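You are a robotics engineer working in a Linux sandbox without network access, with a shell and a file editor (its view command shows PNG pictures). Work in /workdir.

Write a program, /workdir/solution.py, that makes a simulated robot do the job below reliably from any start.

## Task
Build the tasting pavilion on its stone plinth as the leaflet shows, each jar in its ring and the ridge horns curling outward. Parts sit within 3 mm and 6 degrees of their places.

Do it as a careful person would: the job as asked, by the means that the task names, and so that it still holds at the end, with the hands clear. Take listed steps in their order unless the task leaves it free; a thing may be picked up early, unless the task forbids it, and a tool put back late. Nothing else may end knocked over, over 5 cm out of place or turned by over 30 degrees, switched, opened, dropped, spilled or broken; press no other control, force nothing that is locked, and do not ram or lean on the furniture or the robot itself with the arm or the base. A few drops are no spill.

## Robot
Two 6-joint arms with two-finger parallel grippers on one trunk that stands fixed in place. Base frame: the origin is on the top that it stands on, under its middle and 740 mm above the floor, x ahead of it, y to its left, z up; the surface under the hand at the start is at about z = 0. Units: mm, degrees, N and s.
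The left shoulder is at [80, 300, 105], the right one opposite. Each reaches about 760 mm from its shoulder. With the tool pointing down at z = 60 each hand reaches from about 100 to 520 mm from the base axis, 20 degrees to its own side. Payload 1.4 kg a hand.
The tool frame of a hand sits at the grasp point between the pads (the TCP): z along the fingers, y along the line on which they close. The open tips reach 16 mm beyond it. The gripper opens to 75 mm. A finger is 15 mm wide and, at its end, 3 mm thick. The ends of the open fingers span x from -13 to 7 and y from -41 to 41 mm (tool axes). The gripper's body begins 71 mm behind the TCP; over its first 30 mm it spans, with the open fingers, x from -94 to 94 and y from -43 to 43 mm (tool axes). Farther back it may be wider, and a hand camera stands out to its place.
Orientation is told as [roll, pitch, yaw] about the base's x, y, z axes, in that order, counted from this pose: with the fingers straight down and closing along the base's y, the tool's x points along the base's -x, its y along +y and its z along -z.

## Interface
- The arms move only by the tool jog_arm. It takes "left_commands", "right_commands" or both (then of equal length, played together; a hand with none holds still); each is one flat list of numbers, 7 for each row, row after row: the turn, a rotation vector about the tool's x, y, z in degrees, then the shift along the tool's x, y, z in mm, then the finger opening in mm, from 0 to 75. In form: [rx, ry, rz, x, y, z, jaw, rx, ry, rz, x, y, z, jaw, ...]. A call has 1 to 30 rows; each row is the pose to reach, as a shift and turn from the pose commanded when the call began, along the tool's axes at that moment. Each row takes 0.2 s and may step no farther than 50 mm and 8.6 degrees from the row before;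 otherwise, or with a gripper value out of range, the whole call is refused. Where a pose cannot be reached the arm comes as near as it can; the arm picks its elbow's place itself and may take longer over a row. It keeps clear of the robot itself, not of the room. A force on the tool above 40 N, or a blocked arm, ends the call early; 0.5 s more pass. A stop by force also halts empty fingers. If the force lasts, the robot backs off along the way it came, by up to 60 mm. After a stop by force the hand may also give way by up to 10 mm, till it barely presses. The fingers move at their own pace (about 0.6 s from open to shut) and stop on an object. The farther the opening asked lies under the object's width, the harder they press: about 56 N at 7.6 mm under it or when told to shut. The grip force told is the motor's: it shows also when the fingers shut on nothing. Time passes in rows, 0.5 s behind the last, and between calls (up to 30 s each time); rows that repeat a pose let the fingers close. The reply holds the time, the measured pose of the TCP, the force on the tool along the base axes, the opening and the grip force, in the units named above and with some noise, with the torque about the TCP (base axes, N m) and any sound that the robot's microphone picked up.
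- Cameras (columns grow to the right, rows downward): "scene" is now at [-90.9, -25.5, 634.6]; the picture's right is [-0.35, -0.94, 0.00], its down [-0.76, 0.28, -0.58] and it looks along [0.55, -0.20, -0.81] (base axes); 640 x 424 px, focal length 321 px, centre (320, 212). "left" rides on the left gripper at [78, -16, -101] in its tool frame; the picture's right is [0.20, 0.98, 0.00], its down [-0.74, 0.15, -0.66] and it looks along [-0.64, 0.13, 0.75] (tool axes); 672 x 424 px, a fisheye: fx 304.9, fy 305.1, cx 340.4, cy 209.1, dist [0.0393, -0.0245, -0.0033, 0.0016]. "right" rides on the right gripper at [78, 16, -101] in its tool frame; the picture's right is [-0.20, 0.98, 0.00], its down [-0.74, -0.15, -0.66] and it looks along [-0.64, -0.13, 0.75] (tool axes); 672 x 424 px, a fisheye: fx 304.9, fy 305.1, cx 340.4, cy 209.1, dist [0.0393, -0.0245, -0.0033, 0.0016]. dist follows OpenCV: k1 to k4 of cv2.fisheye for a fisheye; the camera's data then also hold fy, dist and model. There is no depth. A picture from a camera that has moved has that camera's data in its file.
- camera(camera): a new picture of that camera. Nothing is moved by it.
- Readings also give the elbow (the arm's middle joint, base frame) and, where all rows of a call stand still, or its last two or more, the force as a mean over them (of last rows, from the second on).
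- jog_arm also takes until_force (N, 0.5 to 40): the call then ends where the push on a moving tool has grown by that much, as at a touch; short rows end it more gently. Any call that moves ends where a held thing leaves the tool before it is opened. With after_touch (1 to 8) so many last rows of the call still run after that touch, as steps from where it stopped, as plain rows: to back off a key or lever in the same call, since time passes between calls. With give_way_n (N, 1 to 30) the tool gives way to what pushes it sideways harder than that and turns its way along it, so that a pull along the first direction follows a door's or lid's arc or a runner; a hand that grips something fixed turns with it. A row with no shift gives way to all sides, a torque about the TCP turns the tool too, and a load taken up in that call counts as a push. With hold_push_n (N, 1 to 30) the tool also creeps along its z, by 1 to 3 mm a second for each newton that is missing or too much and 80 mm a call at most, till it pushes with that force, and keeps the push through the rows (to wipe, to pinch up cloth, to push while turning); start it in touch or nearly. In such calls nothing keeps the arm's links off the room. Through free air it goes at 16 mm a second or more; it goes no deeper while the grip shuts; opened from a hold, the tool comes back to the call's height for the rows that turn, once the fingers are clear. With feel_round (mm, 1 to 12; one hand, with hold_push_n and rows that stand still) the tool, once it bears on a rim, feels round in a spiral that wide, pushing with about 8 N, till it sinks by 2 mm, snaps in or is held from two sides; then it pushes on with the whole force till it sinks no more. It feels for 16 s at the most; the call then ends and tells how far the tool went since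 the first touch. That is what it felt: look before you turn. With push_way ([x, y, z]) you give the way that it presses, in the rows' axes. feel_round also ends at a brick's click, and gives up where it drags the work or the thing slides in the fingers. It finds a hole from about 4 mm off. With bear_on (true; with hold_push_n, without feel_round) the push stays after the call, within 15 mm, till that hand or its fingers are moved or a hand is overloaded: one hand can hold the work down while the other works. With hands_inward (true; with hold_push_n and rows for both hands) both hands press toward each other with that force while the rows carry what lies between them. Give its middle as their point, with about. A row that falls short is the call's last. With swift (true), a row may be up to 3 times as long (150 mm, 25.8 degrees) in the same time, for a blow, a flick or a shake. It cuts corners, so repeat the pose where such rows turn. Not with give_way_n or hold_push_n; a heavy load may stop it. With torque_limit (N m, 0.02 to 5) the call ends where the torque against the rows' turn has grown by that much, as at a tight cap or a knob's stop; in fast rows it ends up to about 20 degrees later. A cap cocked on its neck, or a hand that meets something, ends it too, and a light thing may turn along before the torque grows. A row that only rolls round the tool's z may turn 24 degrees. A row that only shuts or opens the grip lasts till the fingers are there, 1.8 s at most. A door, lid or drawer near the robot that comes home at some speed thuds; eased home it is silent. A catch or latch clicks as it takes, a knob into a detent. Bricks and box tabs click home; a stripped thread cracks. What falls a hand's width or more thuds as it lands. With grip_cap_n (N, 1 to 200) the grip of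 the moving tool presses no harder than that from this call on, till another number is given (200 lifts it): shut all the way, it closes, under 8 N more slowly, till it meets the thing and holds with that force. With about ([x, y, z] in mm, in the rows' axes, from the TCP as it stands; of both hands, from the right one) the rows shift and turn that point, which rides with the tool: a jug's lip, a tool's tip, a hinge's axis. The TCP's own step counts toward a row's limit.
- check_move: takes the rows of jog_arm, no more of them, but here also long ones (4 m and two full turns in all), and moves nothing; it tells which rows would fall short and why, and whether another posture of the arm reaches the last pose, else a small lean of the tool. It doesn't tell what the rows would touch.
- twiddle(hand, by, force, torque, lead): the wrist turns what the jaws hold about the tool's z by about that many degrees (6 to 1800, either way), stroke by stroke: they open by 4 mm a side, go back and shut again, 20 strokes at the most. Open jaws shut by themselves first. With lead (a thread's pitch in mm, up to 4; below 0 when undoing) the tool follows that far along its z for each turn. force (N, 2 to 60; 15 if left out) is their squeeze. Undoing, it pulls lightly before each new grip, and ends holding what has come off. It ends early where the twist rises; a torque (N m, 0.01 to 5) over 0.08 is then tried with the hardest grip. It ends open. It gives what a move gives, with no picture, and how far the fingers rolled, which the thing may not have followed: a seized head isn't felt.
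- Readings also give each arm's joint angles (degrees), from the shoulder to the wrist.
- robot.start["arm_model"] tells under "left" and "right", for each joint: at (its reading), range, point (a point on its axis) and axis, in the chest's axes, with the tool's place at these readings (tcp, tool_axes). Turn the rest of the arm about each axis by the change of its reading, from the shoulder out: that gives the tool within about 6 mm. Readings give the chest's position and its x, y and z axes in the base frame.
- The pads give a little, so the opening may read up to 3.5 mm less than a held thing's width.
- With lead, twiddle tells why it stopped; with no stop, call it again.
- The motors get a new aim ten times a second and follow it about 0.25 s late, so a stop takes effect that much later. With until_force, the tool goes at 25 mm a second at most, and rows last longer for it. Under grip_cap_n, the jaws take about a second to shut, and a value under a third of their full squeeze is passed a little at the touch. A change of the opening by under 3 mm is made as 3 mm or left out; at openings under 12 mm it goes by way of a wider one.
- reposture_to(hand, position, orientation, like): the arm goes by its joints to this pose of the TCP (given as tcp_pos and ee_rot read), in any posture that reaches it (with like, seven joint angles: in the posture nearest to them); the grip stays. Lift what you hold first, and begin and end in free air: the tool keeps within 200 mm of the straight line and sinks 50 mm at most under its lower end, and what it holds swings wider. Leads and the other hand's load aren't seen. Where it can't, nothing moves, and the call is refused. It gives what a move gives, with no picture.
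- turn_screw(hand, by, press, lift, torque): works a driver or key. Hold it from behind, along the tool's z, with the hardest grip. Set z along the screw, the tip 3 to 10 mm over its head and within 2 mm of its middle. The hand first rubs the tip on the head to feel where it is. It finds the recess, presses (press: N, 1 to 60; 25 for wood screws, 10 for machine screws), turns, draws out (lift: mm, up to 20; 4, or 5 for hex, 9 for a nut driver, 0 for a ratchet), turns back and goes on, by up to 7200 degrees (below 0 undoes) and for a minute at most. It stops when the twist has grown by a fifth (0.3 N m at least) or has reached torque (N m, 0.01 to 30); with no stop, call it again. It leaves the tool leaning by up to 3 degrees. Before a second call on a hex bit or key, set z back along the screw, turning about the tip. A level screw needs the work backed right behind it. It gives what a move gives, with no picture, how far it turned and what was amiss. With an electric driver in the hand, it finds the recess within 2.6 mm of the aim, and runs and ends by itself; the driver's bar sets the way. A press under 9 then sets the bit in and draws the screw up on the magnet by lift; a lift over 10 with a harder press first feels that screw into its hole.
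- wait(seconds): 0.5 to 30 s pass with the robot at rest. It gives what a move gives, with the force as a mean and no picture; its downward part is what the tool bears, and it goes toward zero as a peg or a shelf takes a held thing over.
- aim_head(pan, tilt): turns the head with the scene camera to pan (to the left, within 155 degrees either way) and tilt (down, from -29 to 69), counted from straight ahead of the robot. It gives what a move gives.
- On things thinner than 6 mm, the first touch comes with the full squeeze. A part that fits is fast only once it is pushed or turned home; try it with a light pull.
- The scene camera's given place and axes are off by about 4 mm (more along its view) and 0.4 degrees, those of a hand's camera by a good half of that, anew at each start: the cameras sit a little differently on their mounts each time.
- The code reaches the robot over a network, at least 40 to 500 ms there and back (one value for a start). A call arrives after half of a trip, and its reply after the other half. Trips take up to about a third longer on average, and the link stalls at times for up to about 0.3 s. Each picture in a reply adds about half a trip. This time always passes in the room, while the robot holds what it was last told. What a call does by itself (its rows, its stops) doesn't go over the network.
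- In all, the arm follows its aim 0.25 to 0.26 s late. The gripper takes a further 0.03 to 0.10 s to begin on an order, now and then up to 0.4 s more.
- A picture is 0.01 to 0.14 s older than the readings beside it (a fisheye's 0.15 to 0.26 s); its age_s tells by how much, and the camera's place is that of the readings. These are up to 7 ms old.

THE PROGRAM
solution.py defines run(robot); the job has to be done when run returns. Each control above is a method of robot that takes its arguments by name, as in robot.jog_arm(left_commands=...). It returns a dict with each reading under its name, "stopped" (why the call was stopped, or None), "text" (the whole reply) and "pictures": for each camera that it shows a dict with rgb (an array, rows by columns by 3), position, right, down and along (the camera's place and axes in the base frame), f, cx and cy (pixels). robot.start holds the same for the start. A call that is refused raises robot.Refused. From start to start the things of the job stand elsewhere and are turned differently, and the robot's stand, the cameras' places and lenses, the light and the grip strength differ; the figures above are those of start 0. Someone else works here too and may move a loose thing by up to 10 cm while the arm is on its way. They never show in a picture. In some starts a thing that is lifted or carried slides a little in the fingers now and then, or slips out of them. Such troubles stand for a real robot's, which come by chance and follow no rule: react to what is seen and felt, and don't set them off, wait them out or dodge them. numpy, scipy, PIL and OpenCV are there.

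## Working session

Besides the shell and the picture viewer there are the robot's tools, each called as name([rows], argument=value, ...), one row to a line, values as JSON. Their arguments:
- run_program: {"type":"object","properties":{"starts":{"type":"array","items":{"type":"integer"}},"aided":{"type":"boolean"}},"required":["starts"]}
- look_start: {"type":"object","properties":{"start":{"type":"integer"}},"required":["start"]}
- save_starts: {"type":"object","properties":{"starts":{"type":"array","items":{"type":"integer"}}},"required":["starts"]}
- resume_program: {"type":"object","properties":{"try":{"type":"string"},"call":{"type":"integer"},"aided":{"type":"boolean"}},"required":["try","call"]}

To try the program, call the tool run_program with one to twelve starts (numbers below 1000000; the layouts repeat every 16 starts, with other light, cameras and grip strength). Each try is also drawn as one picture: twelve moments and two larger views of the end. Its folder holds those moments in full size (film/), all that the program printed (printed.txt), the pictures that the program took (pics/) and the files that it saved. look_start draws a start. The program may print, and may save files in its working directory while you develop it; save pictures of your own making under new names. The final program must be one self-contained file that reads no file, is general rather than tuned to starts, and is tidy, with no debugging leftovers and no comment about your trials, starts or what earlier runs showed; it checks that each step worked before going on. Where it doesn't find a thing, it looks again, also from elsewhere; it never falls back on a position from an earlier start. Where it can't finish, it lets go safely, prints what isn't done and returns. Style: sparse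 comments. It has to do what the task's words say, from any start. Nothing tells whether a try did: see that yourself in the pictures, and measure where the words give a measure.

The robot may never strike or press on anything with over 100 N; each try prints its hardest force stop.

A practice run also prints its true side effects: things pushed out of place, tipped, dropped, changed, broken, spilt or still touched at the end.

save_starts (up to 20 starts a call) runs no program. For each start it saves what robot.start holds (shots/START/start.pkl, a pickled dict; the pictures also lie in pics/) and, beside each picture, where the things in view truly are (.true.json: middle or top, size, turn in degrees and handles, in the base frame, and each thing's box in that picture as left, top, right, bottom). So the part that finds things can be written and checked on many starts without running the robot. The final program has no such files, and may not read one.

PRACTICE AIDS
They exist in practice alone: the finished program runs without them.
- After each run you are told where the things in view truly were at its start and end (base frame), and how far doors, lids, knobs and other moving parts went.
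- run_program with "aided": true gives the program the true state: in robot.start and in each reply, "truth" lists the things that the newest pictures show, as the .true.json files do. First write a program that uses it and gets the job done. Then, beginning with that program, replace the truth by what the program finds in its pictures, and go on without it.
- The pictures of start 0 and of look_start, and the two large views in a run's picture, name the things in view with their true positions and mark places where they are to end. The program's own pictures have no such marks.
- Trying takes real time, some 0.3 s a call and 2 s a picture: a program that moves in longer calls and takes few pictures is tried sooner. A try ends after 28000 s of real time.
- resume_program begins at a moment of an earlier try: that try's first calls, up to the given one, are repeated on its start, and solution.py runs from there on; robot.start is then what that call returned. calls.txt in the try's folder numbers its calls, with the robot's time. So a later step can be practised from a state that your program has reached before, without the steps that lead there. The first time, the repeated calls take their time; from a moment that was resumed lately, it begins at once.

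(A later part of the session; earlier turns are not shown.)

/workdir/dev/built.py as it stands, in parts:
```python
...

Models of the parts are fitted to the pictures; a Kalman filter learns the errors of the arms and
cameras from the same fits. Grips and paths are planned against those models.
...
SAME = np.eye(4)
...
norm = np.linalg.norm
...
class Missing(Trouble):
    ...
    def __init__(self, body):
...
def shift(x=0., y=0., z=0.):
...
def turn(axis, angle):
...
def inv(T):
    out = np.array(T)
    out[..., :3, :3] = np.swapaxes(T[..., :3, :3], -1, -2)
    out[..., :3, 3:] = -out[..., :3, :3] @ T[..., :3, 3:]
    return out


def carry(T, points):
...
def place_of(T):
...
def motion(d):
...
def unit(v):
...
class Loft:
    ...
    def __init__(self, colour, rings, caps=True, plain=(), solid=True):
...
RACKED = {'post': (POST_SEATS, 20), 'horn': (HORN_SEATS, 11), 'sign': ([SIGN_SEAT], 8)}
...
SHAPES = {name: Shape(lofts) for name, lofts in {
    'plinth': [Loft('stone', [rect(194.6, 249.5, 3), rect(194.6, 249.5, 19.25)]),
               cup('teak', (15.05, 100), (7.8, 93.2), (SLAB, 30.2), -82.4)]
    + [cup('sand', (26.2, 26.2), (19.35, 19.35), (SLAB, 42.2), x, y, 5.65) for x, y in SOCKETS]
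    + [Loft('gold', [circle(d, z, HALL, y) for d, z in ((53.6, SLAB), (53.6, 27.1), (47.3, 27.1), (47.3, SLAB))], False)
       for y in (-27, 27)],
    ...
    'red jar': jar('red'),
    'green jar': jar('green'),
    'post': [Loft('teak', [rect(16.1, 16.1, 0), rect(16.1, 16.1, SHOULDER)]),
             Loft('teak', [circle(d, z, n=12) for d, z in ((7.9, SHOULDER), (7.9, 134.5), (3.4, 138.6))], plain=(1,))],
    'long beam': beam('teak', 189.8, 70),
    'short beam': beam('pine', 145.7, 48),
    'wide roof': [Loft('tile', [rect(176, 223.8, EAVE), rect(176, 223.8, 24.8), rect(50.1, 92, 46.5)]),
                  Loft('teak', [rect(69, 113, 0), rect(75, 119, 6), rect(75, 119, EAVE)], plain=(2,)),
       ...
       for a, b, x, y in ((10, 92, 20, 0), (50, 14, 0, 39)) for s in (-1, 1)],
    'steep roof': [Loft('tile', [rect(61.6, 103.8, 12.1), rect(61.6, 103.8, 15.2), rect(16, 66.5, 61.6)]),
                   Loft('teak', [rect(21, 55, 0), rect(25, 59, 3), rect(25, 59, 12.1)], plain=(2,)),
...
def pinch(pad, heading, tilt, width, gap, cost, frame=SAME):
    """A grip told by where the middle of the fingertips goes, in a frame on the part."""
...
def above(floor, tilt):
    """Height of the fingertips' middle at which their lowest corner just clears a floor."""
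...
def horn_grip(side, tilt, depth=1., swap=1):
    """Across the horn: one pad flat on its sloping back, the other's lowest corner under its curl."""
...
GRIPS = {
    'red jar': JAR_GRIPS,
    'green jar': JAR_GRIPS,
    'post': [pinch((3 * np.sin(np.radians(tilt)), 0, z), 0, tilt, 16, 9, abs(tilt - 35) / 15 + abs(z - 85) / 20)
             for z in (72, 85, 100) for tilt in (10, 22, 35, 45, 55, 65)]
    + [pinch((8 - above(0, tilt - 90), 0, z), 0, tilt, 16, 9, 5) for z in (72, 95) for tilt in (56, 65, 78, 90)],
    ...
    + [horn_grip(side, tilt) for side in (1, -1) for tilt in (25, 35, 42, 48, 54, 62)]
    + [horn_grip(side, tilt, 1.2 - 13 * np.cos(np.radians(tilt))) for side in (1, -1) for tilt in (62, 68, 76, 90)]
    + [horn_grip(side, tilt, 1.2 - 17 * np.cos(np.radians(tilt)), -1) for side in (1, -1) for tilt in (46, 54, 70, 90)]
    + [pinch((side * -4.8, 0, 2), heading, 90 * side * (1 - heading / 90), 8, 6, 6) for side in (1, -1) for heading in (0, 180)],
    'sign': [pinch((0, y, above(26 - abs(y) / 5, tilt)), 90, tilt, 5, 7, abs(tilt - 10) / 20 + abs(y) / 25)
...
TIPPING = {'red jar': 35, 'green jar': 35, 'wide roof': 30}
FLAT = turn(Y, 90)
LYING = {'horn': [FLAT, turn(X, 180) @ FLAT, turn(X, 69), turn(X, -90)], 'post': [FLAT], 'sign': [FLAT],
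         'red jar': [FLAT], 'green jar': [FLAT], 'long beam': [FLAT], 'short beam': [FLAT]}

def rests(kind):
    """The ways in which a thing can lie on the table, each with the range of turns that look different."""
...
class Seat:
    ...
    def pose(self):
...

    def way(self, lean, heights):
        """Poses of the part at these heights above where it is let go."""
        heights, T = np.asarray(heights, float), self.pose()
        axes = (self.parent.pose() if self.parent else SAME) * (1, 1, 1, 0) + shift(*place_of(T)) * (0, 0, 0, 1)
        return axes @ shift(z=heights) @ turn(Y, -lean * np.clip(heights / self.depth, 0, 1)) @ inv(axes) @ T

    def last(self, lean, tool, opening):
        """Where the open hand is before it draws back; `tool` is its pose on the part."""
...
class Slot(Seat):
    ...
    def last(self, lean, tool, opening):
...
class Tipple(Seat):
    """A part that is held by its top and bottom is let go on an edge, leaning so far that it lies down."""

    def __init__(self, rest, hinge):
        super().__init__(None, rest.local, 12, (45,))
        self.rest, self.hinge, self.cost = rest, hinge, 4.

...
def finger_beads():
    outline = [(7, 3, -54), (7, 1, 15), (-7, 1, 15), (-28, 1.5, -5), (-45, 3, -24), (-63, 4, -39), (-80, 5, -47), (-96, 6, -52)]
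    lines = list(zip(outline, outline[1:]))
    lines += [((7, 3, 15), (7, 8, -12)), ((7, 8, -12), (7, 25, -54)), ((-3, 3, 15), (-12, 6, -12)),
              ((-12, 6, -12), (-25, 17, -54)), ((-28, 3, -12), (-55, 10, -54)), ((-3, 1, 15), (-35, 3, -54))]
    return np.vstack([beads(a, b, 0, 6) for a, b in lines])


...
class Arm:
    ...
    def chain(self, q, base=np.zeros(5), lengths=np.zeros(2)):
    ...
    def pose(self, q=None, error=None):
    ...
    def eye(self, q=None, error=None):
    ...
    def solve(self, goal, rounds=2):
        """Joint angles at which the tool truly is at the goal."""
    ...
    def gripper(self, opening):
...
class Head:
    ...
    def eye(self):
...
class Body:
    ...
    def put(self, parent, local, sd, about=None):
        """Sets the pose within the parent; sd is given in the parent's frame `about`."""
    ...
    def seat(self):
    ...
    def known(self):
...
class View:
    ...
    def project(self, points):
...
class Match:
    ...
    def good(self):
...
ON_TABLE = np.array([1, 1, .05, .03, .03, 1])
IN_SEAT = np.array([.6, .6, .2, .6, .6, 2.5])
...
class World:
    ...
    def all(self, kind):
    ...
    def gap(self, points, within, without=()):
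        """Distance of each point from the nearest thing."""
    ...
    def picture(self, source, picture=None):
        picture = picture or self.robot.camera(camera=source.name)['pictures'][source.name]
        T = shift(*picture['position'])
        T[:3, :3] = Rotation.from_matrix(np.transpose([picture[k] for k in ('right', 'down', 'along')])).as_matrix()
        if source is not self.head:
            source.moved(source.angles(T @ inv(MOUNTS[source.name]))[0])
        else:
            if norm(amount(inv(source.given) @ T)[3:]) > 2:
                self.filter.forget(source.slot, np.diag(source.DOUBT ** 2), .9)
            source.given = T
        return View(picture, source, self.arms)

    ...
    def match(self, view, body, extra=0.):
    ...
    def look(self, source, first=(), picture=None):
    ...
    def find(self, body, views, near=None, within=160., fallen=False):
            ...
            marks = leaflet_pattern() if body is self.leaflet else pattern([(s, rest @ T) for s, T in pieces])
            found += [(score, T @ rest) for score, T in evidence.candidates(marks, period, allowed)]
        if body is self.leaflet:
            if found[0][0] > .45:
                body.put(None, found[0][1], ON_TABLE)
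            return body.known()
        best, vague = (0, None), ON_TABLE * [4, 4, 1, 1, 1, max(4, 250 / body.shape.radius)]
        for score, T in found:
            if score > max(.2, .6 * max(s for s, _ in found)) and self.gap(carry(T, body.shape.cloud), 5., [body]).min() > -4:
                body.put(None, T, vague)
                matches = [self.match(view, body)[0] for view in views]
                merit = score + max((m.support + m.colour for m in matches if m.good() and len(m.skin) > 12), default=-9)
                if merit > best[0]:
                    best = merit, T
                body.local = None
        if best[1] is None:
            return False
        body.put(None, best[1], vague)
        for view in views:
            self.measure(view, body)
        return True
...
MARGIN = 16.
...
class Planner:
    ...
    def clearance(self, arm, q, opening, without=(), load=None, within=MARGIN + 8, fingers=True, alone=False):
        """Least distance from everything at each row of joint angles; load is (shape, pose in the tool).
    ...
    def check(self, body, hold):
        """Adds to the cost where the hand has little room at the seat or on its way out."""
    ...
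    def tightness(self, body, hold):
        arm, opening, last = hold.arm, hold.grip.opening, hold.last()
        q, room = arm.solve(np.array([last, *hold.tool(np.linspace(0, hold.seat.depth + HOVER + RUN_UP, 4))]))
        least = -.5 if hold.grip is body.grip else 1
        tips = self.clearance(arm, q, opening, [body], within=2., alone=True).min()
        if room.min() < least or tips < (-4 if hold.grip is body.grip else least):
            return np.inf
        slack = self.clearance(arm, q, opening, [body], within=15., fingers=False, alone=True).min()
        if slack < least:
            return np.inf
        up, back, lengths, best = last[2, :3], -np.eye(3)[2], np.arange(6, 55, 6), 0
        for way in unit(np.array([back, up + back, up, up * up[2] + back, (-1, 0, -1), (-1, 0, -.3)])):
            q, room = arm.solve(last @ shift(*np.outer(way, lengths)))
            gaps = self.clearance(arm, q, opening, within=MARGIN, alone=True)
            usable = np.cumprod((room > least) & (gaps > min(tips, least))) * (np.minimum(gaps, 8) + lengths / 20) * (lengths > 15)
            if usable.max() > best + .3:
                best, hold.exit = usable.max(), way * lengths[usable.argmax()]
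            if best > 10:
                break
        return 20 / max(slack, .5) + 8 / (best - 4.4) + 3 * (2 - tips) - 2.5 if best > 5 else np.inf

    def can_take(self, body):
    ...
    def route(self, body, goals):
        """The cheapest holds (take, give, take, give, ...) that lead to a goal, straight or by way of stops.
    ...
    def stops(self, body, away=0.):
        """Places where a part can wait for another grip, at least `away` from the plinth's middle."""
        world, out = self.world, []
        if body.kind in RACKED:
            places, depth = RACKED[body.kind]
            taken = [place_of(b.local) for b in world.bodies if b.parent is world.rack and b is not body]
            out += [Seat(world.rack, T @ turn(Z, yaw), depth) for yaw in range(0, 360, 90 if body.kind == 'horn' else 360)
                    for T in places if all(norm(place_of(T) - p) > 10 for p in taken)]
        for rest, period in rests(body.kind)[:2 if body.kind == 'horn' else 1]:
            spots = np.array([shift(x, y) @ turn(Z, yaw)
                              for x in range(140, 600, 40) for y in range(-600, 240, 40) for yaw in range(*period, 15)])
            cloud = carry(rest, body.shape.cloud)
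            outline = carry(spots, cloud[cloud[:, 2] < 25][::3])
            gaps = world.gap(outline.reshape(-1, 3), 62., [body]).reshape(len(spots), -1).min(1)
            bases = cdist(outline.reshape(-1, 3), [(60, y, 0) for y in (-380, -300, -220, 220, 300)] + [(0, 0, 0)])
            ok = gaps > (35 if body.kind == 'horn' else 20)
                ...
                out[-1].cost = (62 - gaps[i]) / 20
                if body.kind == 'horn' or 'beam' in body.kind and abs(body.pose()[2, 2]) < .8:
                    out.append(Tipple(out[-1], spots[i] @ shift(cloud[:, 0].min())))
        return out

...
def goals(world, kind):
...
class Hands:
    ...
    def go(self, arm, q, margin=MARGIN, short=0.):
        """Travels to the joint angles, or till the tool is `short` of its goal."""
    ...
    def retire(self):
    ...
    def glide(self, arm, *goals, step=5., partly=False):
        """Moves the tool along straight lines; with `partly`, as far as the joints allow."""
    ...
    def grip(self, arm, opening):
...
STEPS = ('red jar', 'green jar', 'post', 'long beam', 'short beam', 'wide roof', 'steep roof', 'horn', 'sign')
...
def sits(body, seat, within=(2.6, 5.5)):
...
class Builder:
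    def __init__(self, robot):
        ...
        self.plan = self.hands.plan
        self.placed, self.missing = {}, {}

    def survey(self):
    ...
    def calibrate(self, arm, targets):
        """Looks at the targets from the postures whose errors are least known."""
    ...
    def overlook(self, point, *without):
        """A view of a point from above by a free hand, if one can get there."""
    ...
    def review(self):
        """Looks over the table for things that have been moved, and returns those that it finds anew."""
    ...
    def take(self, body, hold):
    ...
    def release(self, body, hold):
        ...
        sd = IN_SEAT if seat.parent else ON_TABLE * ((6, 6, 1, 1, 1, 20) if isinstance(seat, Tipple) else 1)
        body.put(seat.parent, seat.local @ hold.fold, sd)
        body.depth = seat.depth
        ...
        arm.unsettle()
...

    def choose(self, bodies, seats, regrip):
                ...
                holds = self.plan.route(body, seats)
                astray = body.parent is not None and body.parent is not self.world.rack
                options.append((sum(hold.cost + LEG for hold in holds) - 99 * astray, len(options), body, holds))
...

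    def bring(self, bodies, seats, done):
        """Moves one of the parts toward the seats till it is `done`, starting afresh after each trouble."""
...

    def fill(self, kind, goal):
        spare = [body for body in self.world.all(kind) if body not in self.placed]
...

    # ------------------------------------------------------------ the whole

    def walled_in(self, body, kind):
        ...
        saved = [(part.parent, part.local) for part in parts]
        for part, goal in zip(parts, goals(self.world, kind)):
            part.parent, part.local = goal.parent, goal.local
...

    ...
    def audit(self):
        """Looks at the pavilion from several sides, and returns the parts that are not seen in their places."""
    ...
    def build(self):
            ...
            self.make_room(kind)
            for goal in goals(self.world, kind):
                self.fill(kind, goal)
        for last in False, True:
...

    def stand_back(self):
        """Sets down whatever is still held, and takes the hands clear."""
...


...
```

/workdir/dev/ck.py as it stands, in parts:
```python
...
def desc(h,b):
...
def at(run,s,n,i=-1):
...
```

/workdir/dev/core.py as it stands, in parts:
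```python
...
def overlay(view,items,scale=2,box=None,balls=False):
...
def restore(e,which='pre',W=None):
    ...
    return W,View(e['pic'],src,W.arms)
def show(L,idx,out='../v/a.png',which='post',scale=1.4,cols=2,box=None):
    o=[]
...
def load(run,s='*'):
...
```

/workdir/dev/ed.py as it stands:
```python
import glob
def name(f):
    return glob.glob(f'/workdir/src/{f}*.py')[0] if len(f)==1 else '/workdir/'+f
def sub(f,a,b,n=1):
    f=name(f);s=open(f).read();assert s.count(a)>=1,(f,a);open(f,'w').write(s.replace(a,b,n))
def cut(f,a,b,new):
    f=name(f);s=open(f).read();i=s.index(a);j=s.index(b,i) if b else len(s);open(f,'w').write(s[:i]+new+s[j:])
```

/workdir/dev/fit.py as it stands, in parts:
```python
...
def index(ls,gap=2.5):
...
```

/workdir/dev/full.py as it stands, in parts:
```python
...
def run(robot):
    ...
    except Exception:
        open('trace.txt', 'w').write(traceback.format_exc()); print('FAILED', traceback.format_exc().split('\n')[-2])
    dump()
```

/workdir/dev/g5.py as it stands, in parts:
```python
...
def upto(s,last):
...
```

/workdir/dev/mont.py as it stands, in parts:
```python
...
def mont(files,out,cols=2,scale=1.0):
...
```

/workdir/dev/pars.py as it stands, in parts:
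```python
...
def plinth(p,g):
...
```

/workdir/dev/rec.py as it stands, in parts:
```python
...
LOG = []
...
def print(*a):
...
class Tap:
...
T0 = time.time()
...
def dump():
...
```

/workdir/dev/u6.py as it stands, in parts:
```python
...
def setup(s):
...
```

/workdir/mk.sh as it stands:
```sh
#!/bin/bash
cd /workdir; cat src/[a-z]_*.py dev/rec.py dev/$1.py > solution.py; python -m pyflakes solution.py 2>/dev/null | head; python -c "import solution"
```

```bash
cd /workdir/dev && python - <<'E'
from ed import *
sub('e',"""            if score > max(.2, .6 * max(s for s, _ in found)) and self.gap(carry(T, body.shape.cloud), 5., [body]).min() > -4:
                body.put(None, T, vague)
                matches = [self.match(view, body)[0] for view in views]
                merit = score + max((m.support + m.colour for m in matches if m.good() and len(m.skin) > 12), default=-9)
""","""            gaps = self.gap(carry(T, np.vstack([body.shape.middle, body.shape.cloud])), 5., [body])
            if score > max(.2, .6 * max(s for s, _ in found)) and gaps[0] > 0 and gaps.min() > -4:
                body.put(None, T, vague)
                matches = [self.match(view, body)[0] for view in views]
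                fits = [2 * match.support + match.colour for match in matches if match.good() and len(match.skin) > 12]
                merit = score + max(fits, default=-9)
""")
cut('f',"        up, back, lengths, best = last","        return 20 / max(slack","""        up, back, lengths, best = last[2, :3], -np.eye(3)[2], np.arange(0, 55, 6), 0
        for way in unit(np.array([back, up + back, up, up * up[2] + back, (-1, 0, -1), (-1, 0, -.3)])):
            q, room = arm.solve(last @ shift(*np.outer(way, lengths)))
            gaps = self.clearance(arm, q, opening, within=MARGIN, alone=True)
            brush = min(gaps[0], 4) - np.minimum.accumulate(np.minimum(gaps, 4))
            usable = np.cumprod((room > least) & (gaps > min(tips, least)) | (lengths == 0)) * (lengths > 15)
            usable = usable * (np.minimum(gaps, 8) + lengths / 20 - brush)
            if usable.max() > best + .3:
                best, hold.exit = usable.max(), way * lengths[usable.argmax()]
            if best > 10:
                break
""")
sub('b',"LYING = {'horn': [FLAT, turn(X, 180) @ FLAT, turn(X, 69)","LYING = {'horn': [FLAT, turn(X, 180) @ FLAT, SAME, turn(X, 69)")
cut('b',"    def __init__(self, rest, hinge):","    def way(self, lean, heights):\n        return self.hinge","""    def __init__(self, rest, local, hinge):
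        super().__init__(None, local, 12, (45,))
        self.rest, self.hinge, self.cost = rest, hinge, 4.

""")
sub('b',"FLAT = turn(Y, 90)\n","FLAT = turn(Y, 90)\nSKID = motion([0, 2.3, -6.2, 14.5, 0, 0])\n")
sub('f',"rests(body.kind)[:2 if body.kind == 'horn' else 1]","rests(body.kind)[:3 if body.kind == 'horn' else 1]")
cut('f',"                if body.kind == 'horn' or 'beam' in body.kind","        return out\n\n    def vantages","""                if body.kind == 'horn' and rest[2, 2] > .9:
                    out[-1].cost += 8
                elif body.kind == 'horn' or 'beam' in body.kind and abs(body.pose()[2, 2]) < .8:
                    start = out[-1].local @ inv(SKID if body.kind == 'horn' else SAME)
                    out.append(Tipple(out[-1], start, start @ inv(rest) @ shift(cloud[:, 0].min())))
""")
sub('h',"body.put(seat.parent, seat.local @ hold.fold, sd)","body.put(seat.parent, seat.rest.local @ hold.fold, sd)")
sub('h',"astray = body.parent is not None and body.parent is not self.world.rack","astray = body.parent is not (self.world.rack if body.kind in RACKED else None)")
sub('h',"        self.placed, self.missing = {}, {}\n","        self.goals = {kind: goals(self.world, kind) for kind in STEPS}\n        self.placed, self.missing = {}, {}\n")
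cut('h',"    def fill(self, kind, goal):","    # ------------------------------------------------------------ the whole",'''    def fill(self, kind):
        """Fills the places for a kind of part in their order; a horn goes to whichever place suits it."""
        while len(self.spare(kind)):
            seats = [goal for goal in self.goals[kind] if goal not in self.placed.values()][:2 if kind == 'horn' else 1]
            body = self.bring(self.spare(kind), seats, lambda body: any(sits(body, seat) for seat in seats))
            self.placed[body] = next(seat for seat in seats if sits(body, seat))

    def spare(self, kind):
        return [body for body in self.world.all(kind) if body not in self.placed]

''')
sub('h',"zip(parts, goals(self.world, kind))","zip(parts, self.goals[kind])")
cut('h',"            for goal in goals(self.world, kind):\n                self.fill","    def stand_back","""            self.fill(kind)
        wrong = self.audit()
        loose = [body for body in wrong if body.kind in ('horn', 'sign')]
        for body in loose:
            self.missing[body] = place_of(body.pose()), self.placed.pop(body)
        self.fill('horn')
        self.fill('sign')
        return self.audit() if loose else wrong

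""")
sub('h',"while len(self.spare(kind)):","while self.spare(kind):")
E
cat > k18.py <<'E'
from g5 import *
W=setup(0);arm=W.arms[0]
def low(T,op):
    g=arm.gripper(op);return (carry(T,g[:,:3])[:,2]-g[:,3])[-len(arm.hand):].min().round(1),(carry(T,g[:,:3])[:,2]-g[:,3])[:-len(arm.hand)].min().round(1)
R=rests('horn')
p=SHAPES['horn'].corners;p=p[p[:,0]>0][:,1:];x,y=p.T;a=x*np.roll(y,-1)-np.roll(x,-1)*y;print('com',((x+np.roll(x,-1))*a).sum()/3/a.sum(),((y+np.roll(y,-1))*a).sum()/3/a.sum())
for swap,k,tilts in(-1,17,range(30,56,4)),(1,13,range(50,70,4)):
  for tilt in tilts:
    g=horn_grip(1,tilt,1.2-k*np.cos(np.radians(tilt)),swap)
    print(swap,tilt,[tuple(map(float,low(r@g.pose,g.opening))) for r,_ in R[:3]])
E
python k18.py
```

```text
com -2.475142577884059 17.226883404029188
-1 30 [(-25.9, 2.3), (-164.0, -117.0), (18.0, 14.2)]
-1 34 [(-15.2, 2.2), (-172.7, -117.1), (11.7, 14.4)]
-1 38 [(-4.9, 2.2), (-180.8, -116.6), (5.2, 10.1)]
-1 42 [(5.3, 2.1), (-188.1, -115.5), (-1.3, 3.9)]
-1 46 [(15.4, 2.1), (-194.7, -113.8), (-7.9, -2.3)]
-1 50 [(25.4, 2.0), (-200.5, -111.6), (-14.5, -8.4)]
-1 54 [(35.1, 2.0), (-205.4, -108.7), (-21.1, -14.4)]
1 50 [(3.3, -3.8), (-178.4, -55.9), (24.1, 11.4)]
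1 54 [(11.4, 2.0), (-178.6, -58.0), (15.7, 11.4)]
1 58 [(19.3, 2.0), (-178.0, -59.9), (7.0, 11.5)]
1 62 [(27.2, 1.9), (-176.6, -61.4), (-1.8, 11.5)]
1 66 [(34.8, 1.9), (-179.2, -62.6), (-10.6, 11.5)]
```

```bash
cd /workdir/dev && python - <<'E'
from ed import *
sub('b',"for tilt in (62, 68, 76, 90)]","for tilt in (55, 62, 68, 76, 90)]")
sub('b',"for tilt in (46, 54, 70, 90)]","for tilt in (50, 70, 90)]")
E
cat > k19.py <<'E'
from ck import *
for r,s,n in [(18,51,658),(17,35,643),(17,31,559)]:
    B,W,P=at(r,s,n)
    for b in W.all('horn'):
      if b.parent is None and b.known():
        for g in goals(W,'horn'):
            t=time.time()
            try:print(s,'route',' '.join(desc(h,b)+f'z{h.seat.pose()[2,2]:.0f}' for h in P.route(b,[g])),round(time.time()-t))
            except Trouble as e:print(s,e,round(time.time()-t))
E
python k19.py
cat > cov.py <<'E'
from g5 import *
# coverage of dropped parts: kind, layouts
kind=sys.argv[1].replace('_',' ');N=int(sys.argv[2]);rng=np.random.default_rng(1)
for s in map(int,sys.argv[3:]):
    W,P=upto(s,kind);G=goals(W,kind);bs=W.all(kind)
    for b,g in zip(bs[:-1],G):b.put(g.parent,g.local,IN_SEAT)
    b=bs[-1];src=place_of(b.pose());dst=place_of(G[-1].pose());out=[];t=time.time()
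    for k,(rest,_) in enumerate(rests(kind)):
        res=''
        while len(res)<N:
            p=src+(dst-src)*rng.random()**2+rng.normal(0,50,3);T=shift(*p[:2])@turn(Z,rng.uniform(0,360))@rest
            c=carry(T,b.shape.cloud)
            if W.gap(c,5.,[b]).min()<2 or min(norm(c[:,:2]-x,axis=1).min() for x in((0,0),(60,-300),(60,300)))<65:continue
            b.put(None,T,ON_TABLE)
            try:res+=str(len(P.route(b,G[-1:]))//2)
            except Trouble:res+='x' if P.can_take(b) else '-'
        out.append(res)
    print(kind,s,' '.join(out),round(time.time()-t),flush=True)
E
export OMP_NUM_THREADS=1; (timeout 500 python cov.py horn 4 3 15 & timeout 500 python cov.py horn 4 0 9; wait)
```

```text
51 no way to move the horn 1
51 route l35:6@[321.  29.]z0 l35:5@[237. 201.]z-0 l25:8@[237. 201.]z-0 l25:17@[255. 160.]z1 r12:16@[255. 160.]z1 r12:4@[ 273. -319.]z1 9
35 no way to move the horn 1
35 route l35:6@[319. -54.]z-0 l35:6@[392. 213.]z-0 l25:8@[392. 213.]z-0 l25:16@[295.  40.]z1 r12:14@[295.  40.]z1 r12:4@[ 272. -321.]z1 9
31 no way to move the horn 1
31 route r36:8@[257.  16.]z0 r36:6@[ 229. -465.]z0 r20:7@[ 229. -465.]z0 r20:15@[135.  81.]z1 l18:12@[135.  81.]z1 l18:4@[ 324. -178.]z1 3
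horn 0 3333 21-1 2221 ---- ---- 36
horn 3 ---3 2111 -2-2 ---- ---- 36
horn 9 xx-x -12- 1212 ---- ---- 35
horn 15 3333 1221 1-21 ---- ---- 44
```

```bash
cd /workdir/dev && python - <<'E'
from ed import *
sub('b',"""    + [pinch((side * -4.8, 0, 2)""","""    + [pinch((0, carry(rest, np.array([[0, -2, 23]]))[0, 1], above(floor, tilt)), heading, tilt, 8, 6, 4, inv(rest))
       for rest, floor in ((turn(X, 69), -3), (turn(X, -90), -5)) for heading in (90, -90) for tilt in (-25, 0, 25)]
    + [pinch((side * -4.8, 0, 2)""")
cut('f',"            cloud = carry(rest, body.shape.cloud)","            outline =","""            cloud, up = carry(rest, body.shape.cloud), rest[:2, :3] @ body.pose()[2, :3]
            lean = turn(Z, np.degrees(np.arctan2(up[1], up[0])) if norm(up) > .7 else 0)
            hinge = inv(rest) @ lean @ shift(carry(inv(lean), cloud)[:, 0].min())
""")
sub('f',"""                    start = out[-1].local @ inv(SKID if body.kind == 'horn' else SAME)
                    out.append(Tipple(out[-1], start, start @ inv(rest) @ shift(cloud[:, 0].min())))""","""                    start = out[-1].local @ inv(SKID if body.kind == 'horn' and lean[0, 0] > .9 else SAME)
                    out.append(Tipple(out[-1], start, start @ hinge))""")
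E
cat > drops.py <<'E'


def run(robot):
    import random
    tap = Tap(robot); B = Builder(tap); W, H, P = B.world, B.hands, B.plan
    rng = random.Random(int(robot.start['pictures']['scene']['position'][0] * 1000)); DROPS = []
    try:
        B.survey()
        right, left = W.arms
        B.calibrate(right, [W.plinth] * 3 + [W.rack]); B.calibrate(left, [W.rack, W.plinth] * 2)
        for kind in ['post', 'horn', 'sign', 'post', 'horn', 'red jar', 'long beam', 'steep roof', 'wide roof', 'green jar']:
            try:
                B.review()
                bodies = [b for b in W.all(kind) if b.known() and (b.parent is W.rack or kind not in RACKED)]
                rng.shuffle(bodies)
                body = bodies[0]
                holds = P.holds(body, [body.seat()], [(a, g) for a in W.arms for g in GRIPS[kind]])
                for hold in sorted(itertools.chain(*holds.values()), key=lambda h: h.cost):
                    P.check(body, hold)
                    if hold.cost < 12: break
                B.take(body, hold); arm = hold.arm
                to = place_of(W.plinth.pose()) - place_of(arm.pose()); to[2] = 0
                share = rng.uniform(.05, .4)
                H.glide(arm, shift(z=rng.uniform(25, 60)) @ arm.pose(), step=15., partly=True)
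                goal = shift(*(to * share)) @ shift(z=rng.uniform(5, 40)) @ arm.pose()
                H.go(arm, arm.solve(goal)[0])
                near = place_of(body.pose()); was = body.pose()
                H.grip(arm, hold.grip.opening + 8)
                arm.held = body.grip = body.parent = body.local = None
                first = len(LOG)
                W.look(arm); H.retire(); W.look(W.head)
                for _ in range(3): B.overlook(np.array([*near[:2], 10.]))
                H.retire()
                DROPS.append((kind, W.bodies.index(body), near, first, len(LOG)))
                print('DROP', kind, near, first, len(LOG))
            except Trouble as e:
                print('trouble', kind, e)
                for a in W.arms:
                    if a.held:
                        b = a.held; H.grip(a, 60); a.held = b.grip = b.parent = b.local = None
                H.retire()
        print('DONE', tap.n, tap.clock, round(time.time() - T0), len(DROPS))
    except Exception:
        open('trace.txt', 'w').write(traceback.format_exc()); print('FAILED', traceback.format_exc().split('\n')[-2])
    dump(); pickle.dump(DROPS, open('drops.pkl', 'wb'))
E
export OMP_NUM_THREADS=1; python -c "import core"; (timeout 500 python cov.py horn 4 3 15 & sleep 1; timeout 500 python cov.py horn 4 0 9; wait); cd ..; ./mk.sh drops
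```

```text
horn 0 3333 21-1 2221 23-- x-11 67
horn 3 ---3 2111 -2-2 x-3x x--x 106
horn 9 xx-x -12- 1212 3-xx 1x-1 106
horn 15 3333 1221 1321 x-3x x1xx 118
```

run_program(starts=[0,1,3,9,12,15], aided=true)

```text
start 0: the program ran to its end; ended at 625 s after 437 calls; force stops 0; side effects: joglo peak is still touched; picture: runs/019_start0/film.png
truly, at the start (base frame, mm): teak post middle [294.0, 128.0, 79.0], turned -90.0 degrees; teak post middle [295.0, 68.0, 79.0], turned -90.0 degrees; teak post middle [295.0, 8.0, 79.0], turned -90.0 degrees; teak post middle [295.0, -52.0, 79.0], turned -90.0 degrees; jam tasting jar middle [503.0, -306.0, 32.0], turned 1.0 degrees; choco tasting jar middle [581.0, -364.0, 32.0], turned -53.0 degrees; long beam middle [403.0, 8.0, 6.0], turned -90.0 degrees; long beam middle [149.0, 156.0, 6.0], turned 92.0 degrees; short beam middle [479.0, 34.0, 6.0], turned 86.0 degrees; short beam middle [400.0, -119.0, 6.0], turned 5.0 degrees; wide roof middle [297.0, -621.0, 31.0], turned 168.0 degrees; steep roof middle [562.0, -542.0, 37.0], turned 64.0 degrees; ridge horn middle [245.0, -13.0, 27.0], turned -90.0 degrees; ridge horn middle [245.0, -68.0, 27.0], turned -90.0 degrees; tasting sign middle [242.0, 98.0, 35.0], turned -90.0 degrees; stone plinth middle [307.0, -300.0, 21.0], turned -90.0 degrees
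truly, at the end (base frame, mm): teak post middle [299.0, -5.0, 79.0], turned -97.0 degrees; teak post middle [294.0, 69.0, 79.0], turned -90.0 degrees; teak post middle [294.0, 17.0, 80.0], turned -90.0 degrees; teak post middle [235.0, -126.0, 8.0], turned -159.0 degrees; jam tasting jar middle [395.0, -298.0, 42.0], turned 83.0 degrees; choco tasting jar middle [592.0, -357.0, 32.0], turned -66.0 degrees; long beam middle [403.0, 8.0, 6.0], turned -90.0 degrees; long beam middle [184.0, 41.0, 6.0], turned 92.0 degrees; short beam middle [479.0, 34.0, 6.0], turned 86.0 degrees; short beam middle [400.0, -119.0, 6.0], turned 5.0 degrees; wide roof middle [279.0, -653.0, 31.0], turned 171.0 degrees; steep roof middle [-69.0, -643.0, 323.0], turned -18.0 degrees; ridge horn middle [272.0, -140.0, 5.0], turned -126.0 degrees; ridge horn middle [253.0, -92.0, 10.0], turned -87.0 degrees; tasting sign middle [274.0, -16.0, 32.0], turned -90.0 degrees
DONE 263 624.5 448 7

start 1: the program ran to its end; ended at 691 s after 467 calls; force stops 0; side effects: none; picture: runs/019_start1/film.png
truly, at the start (base frame, mm): teak post middle [183.0, 133.0, 79.0], turned -67.0 degrees; teak post middle [207.0, 78.0, 79.0], turned -67.0 degrees; teak post middle [230.0, 22.0, 79.0], turned -67.0 degrees; teak post middle [253.0, -33.0, 79.0], turned -67.0 degrees; jam tasting jar middle [456.0, -680.0, 32.0], turned -173.0 degrees; choco tasting jar middle [662.0, -479.0, 32.0], turned -90.0 degrees; long beam middle [383.0, -9.0, 6.0], turned 75.0 degrees; long beam middle [511.0, -271.0, 6.0], turned -68.0 degrees; short beam middle [510.0, 73.0, 6.0], turned -68.0 degrees; short beam middle [416.0, 211.0, 6.0], turned -118.0 degrees; wide roof middle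 [193.0, -551.0, 31.0], turned -78.0 degrees; steep roof middle [444.0, -501.0, 37.0], turned -116.0 degrees; ridge horn middle [192.0, -16.0, 27.0], turned -67.0 degrees; ridge horn middle [213.0, -66.0, 27.0], turned -67.0 degrees; tasting sign middle [146.0, 85.0, 35.0], turned -67.0 degrees; stone plinth middle [307.0, -250.0, 21.0], turned -90.0 degrees
truly, at the end (base frame, mm): teak post middle [168.0, 91.0, 18.0], turned 21.0 degrees; teak post middle [206.0, 78.0, 79.0], turned -68.0 degrees; teak post middle [229.0, 24.0, 79.0], turned -66.0 degrees; teak post middle [355.0, -111.0, 8.0], turned -113.0 degrees; jam tasting jar middle [396.0, -577.0, 22.0], turned -134.0 degrees; choco tasting jar middle [713.0, -530.0, 32.0], turned -90.0 degrees; long beam middle [362.0, -90.0, 20.0], turned 55.0 degrees; long beam middle [511.0, -271.0, 6.0], turned -68.0 degrees; short beam middle [510.0, 73.0, 6.0], turned -68.0 degrees; short beam middle [416.0, 211.0, 6.0], turned -118.0 degrees; wide roof middle [232.0, -469.0, 31.0], turned -75.0 degrees; steep roof middle [417.0, -418.0, 38.0], turned -125.0 degrees; ridge horn middle [227.0, -91.0, 10.0], turned -67.0 degrees; ridge horn middle [218.0, -28.0, 14.0], turned 6.0 degrees; tasting sign middle [202.0, 15.0, 38.0], turned -38.0 degrees
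DONE 299 691.2 492 9

start 3: the program ran to its end; ended at 784 s after 514 calls; force stops 0; side effects: none; picture: runs/019_start3/film.png
truly, at the start (base frame, mm): teak post middle [178.0, 86.0, 79.0], turned -72.0 degrees; teak post middle [197.0, 29.0, 79.0], turned -72.0 degrees; teak post middle [215.0, -28.0, 79.0], turned -72.0 degrees; teak post middle [233.0, -85.0, 79.0], turned -72.0 degrees; jam tasting jar middle [413.0, -427.0, 32.0], turned 136.0 degrees; choco tasting jar middle [539.0, -323.0, 32.0], turned -171.0 degrees; long beam middle [172.0, 191.0, 6.0], turned -154.0 degrees; long beam middle [339.0, 35.0, 6.0], turned -92.0 degrees; short beam middle [380.0, -54.0, 6.0], turned 88.0 degrees; short beam middle [455.0, -297.0, 6.0], turned -78.0 degrees; wide roof middle [225.0, -656.0, 31.0], turned 137.0 degrees; steep roof middle [463.0, -597.0, 37.0], turned 52.0 degrees; ridge horn middle [174.0, -63.0, 27.0], turned -72.0 degrees; ridge horn middle [190.0, -115.0, 27.0], turned -72.0 degrees; tasting sign middle [137.0, 41.0, 35.0], turned -72.0 degrees; stone plinth middle [257.0, -300.0, 21.0], turned -90.0 degrees
truly, at the end (base frame, mm): teak post middle [170.0, 104.0, 80.0], turned -71.0 degrees; teak post middle [212.0, -51.0, 79.0], turned -71.0 degrees; teak post middle [212.0, -16.0, 79.0], turned -71.0 degrees; teak post middle [253.0, -201.0, 29.0], turned -175.0 degrees; jam tasting jar middle [499.0, -394.0, 22.0], turned 90.0 degrees; choco tasting jar middle [467.0, -325.0, 28.0], turned -135.0 degrees; long beam middle [195.0, 67.0, 20.0], turned 180.0 degrees; long beam middle [339.0, 35.0, 6.0], turned -92.0 degrees; short beam middle [380.0, -54.0, 6.0], turned 88.0 degrees; short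 beam middle [431.0, -299.0, 6.0], turned -92.0 degrees; wide roof middle [233.0, -540.0, 43.0], turned 139.0 degrees; steep roof middle [357.0, -497.0, 21.0], turned 48.0 degrees; ridge horn middle [159.0, -162.0, 4.0], turned 101.0 degrees; ridge horn middle [204.0, -154.0, 5.0], turned -70.0 degrees; tasting sign middle [122.0, -4.0, 12.0], turned -72.0 degrees
DONE 323 784.1 544 10

start 9: the program ran to its end; ended at 718 s after 301 calls; force stops 0; side effects: joglo jam on the floor; picture: runs/019_start9/film.png
truly, at the start (base frame, mm): teak post middle [251.0, 180.0, 79.0], turned -110.0 degrees; teak post middle [231.0, 124.0, 79.0], turned -110.0 degrees; teak post middle [211.0, 67.0, 79.0], turned -110.0 degrees; teak post middle [191.0, 11.0, 79.0], turned -110.0 degrees; jam tasting jar middle [433.0, -509.0, 32.0], turned 42.0 degrees; choco tasting jar middle [413.0, -413.0, 32.0], turned 22.0 degrees; long beam middle [308.0, 122.0, 6.0], turned -91.0 degrees; long beam middle [354.0, 50.0, 6.0], turned -94.0 degrees; short beam middle [397.0, 127.0, 6.0], turned -89.0 degrees; short beam middle [454.0, 3.0, 6.0], turned 94.0 degrees; wide roof middle [231.0, -523.0, 31.0], turned -100.0 degrees; steep roof middle [469.0, -256.0, 37.0], turned -141.0 degrees; ridge horn middle [157.0, 65.0, 27.0], turned -110.0 degrees; ridge horn middle [138.0, 13.0, 27.0], turned -110.0 degrees; tasting sign middle [191.0, 170.0, 35.0], turned -110.0 degrees; stone plinth middle [257.0, -200.0, 21.0], turned -90.0 degrees
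truly, at the end (base frame, mm): teak post middle [251.0, 180.0, 79.0], turned -110.0 degrees; teak post middle [214.0, -40.0, 8.0], turned 116.0 degrees; teak post middle [247.0, 59.0, 8.0], turned -18.0 degrees; teak post middle [190.0, 10.0, 79.0], turned -110.0 degrees; choco tasting jar middle [343.0, -356.0, 32.0], turned 92.0 degrees; long beam middle [288.0, 23.0, 6.0], turned -85.0 degrees; long beam middle [354.0, 50.0, 6.0], turned -94.0 degrees; short beam middle [397.0, 127.0, 6.0], turned -89.0 degrees; short beam middle [454.0, 3.0, 6.0], turned 94.0 degrees; wide roof middle [228.0, -460.0, 31.0], turned -110.0 degrees; steep roof middle [378.0, -281.0, 54.0], turned -152.0 degrees; ridge horn middle [156.0, 65.0, 27.0], turned -110.0 degrees; ridge horn middle [151.0, -48.0, 4.0], turned -56.0 degrees; tasting sign middle [191.0, 170.0, 35.0], turned -109.0 degrees
DONE 301 717.6 494 8

start 12: the program ran to its end; ended at 682 s after 435 calls; force stops 0; side effects: none; picture: runs/019_start12/film.png
truly, at the start (base frame, mm): teak post middle [257.0, 164.0, 79.0], turned -103.0 degrees; teak post middle [244.0, 106.0, 79.0], turned -103.0 degrees; teak post middle [231.0, 47.0, 79.0], turned -103.0 degrees; teak post middle [217.0, -12.0, 79.0], turned -103.0 degrees; jam tasting jar middle [400.0, -442.0, 32.0], turned 27.0 degrees; choco tasting jar middle [493.0, -413.0, 32.0], turned -129.0 degrees; long beam middle [421.0, 53.0, 6.0], turned -93.0 degrees; long beam middle [323.0, 283.0, 6.0], turned 157.0 degrees; short beam middle [542.0, 63.0, 6.0], turned -90.0 degrees; short beam middle [493.0, 130.0, 6.0], turned -90.0 degrees; wide roof middle [188.0, -603.0, 31.0], turned -65.0 degrees; steep roof middle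 [535.0, -305.0, 37.0], turned 56.0 degrees; ridge horn middle [177.0, 38.0, 27.0], turned -103.0 degrees; ridge horn middle [165.0, -16.0, 27.0], turned -103.0 degrees; tasting sign middle [199.0, 146.0, 35.0], turned -103.0 degrees; stone plinth middle [307.0, -200.0, 21.0], turned -90.0 degrees
truly, at the end (base frame, mm): teak post middle [146.0, -10.0, 18.0], turned 153.0 degrees; teak post middle [277.0, -61.0, 22.0], turned -90.0 degrees; teak post middle [134.0, 24.0, 80.0], turned -117.0 degrees; teak post middle [114.0, -33.0, 79.0], turned -117.0 degrees; jam tasting jar middle [269.0, -467.0, 22.0], turned 58.0 degrees; choco tasting jar middle [439.0, -344.0, 22.0], turned -126.0 degrees; long beam middle [362.0, 1.0, 17.0], turned -73.0 degrees; long beam middle [323.0, 283.0, 6.0], turned 157.0 degrees; short beam middle [542.0, 63.0, 6.0], turned -90.0 degrees; short beam middle [493.0, 130.0, 6.0], turned -90.0 degrees; wide roof middle [190.0, -494.0, 38.0], turned -78.0 degrees; steep roof middle [432.0, -238.0, 30.0], turned 83.0 degrees; ridge horn middle [87.0, 24.0, 26.0], turned -117.0 degrees; ridge horn middle [198.0, -71.0, 5.0], turned 6.0 degrees; tasting sign middle [314.0, 19.0, 3.0], turned -77.0 degrees
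DONE 309 681.7 504 9

start 15: the program ran to its end; ended at 670 s after 312 calls; force stops 0; side effects: none; picture: runs/019_start15/film.png
truly, at the start (base frame, mm): teak post middle [356.0, 232.0, 79.0], turned -98.0 degrees; teak post middle [347.0, 172.0, 79.0], turned -98.0 degrees; teak post middle [339.0, 113.0, 79.0], turned -98.0 degrees; teak post middle [330.0, 54.0, 79.0], turned -98.0 degrees; jam tasting jar middle [498.0, -353.0, 32.0], turned 26.0 degrees; choco tasting jar middle [486.0, -547.0, 32.0], turned 5.0 degrees; long beam middle [110.0, 59.0, 6.0], turned 92.0 degrees; long beam middle [507.0, 255.0, 6.0], turned 81.0 degrees; short beam middle [431.0, 19.0, 6.0], turned -71.0 degrees; short beam middle [520.0, -52.0, 6.0], turned -110.0 degrees; wide roof middle [244.0, -476.0, 31.0], turned -164.0 degrees; steep roof middle [517.0, -209.0, 37.0], turned -179.0 degrees; ridge horn middle [286.0, 100.0, 27.0], turned -98.0 degrees; ridge horn middle [278.0, 46.0, 27.0], turned -98.0 degrees; tasting sign middle [299.0, 210.0, 35.0], turned -98.0 degrees; stone plinth middle [307.0, -200.0, 21.0], turned -90.0 degrees
truly, at the end (base frame, mm): teak post middle [356.0, 232.0, 79.0], turned -99.0 degrees; teak post middle [338.0, 90.0, 79.0], turned -100.0 degrees; teak post middle [338.0, 114.0, 79.0], turned -99.0 degrees; teak post middle [405.0, 31.0, 20.0], turned -80.0 degrees; jam tasting jar middle [562.0, -297.0, 32.0], turned 28.0 degrees; choco tasting jar middle [502.0, -312.0, 22.0], turned 49.0 degrees; long beam middle [137.0, 23.0, 6.0], turned 92.0 degrees; long beam middle [507.0, 255.0, 6.0], turned 81.0 degrees; short beam middle [431.0, 19.0, 6.0], turned -71.0 degrees; short beam middle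 [520.0, -52.0, 6.0], turned -110.0 degrees; wide roof middle [242.0, -412.0, 31.0], turned -160.0 degrees; steep roof middle [497.0, -245.0, 37.0], turned 164.0 degrees; ridge horn middle [306.0, 16.0, 10.0], turned -101.0 degrees; ridge horn middle [283.0, -46.0, 5.0], turned -98.0 degrees; tasting sign middle [299.0, 177.0, 43.0], turned -98.0 degrees
DONE 312 669.5 469 9
```

```bash
cd /workdir/dev && cat > d1.py <<'E'
from core import *
o=[]
for s in '0 1 3 9 12 15'.split():
    L=load(19,s);D=pickle.load(open(f'../runs/019_start{s}/drops.pkl','rb'))
    for kind,j,near,a,b in D:
        if kind not in sys.argv[1].replace('_',' ').split(','):continue
        i=b-1;W,v=restore(L[i],'post');u=v.project(np.array([[*near[:2],10.]]))[0];h,w=v.rgb.shape[:2]
        if v.fisheye:u=np.array([w-1,h-1])-u
        R=100;x,y=int(np.clip(u[0],R,w-R)),int(np.clip(u[1],R,h-R))
        im=overlay(v,[],1,(x-R,y-R,x+R,y+R));cv2.putText(im,f'{s}/{i} {kind[:5]} {b-a}',(2,12),0,.45,(0,255,255),1);o.append(im)
mont(o,'../v/a.png',7)
E
python d1.py post,horn,sign,steep_roof,wide_roof
```

```text
(no output)
```

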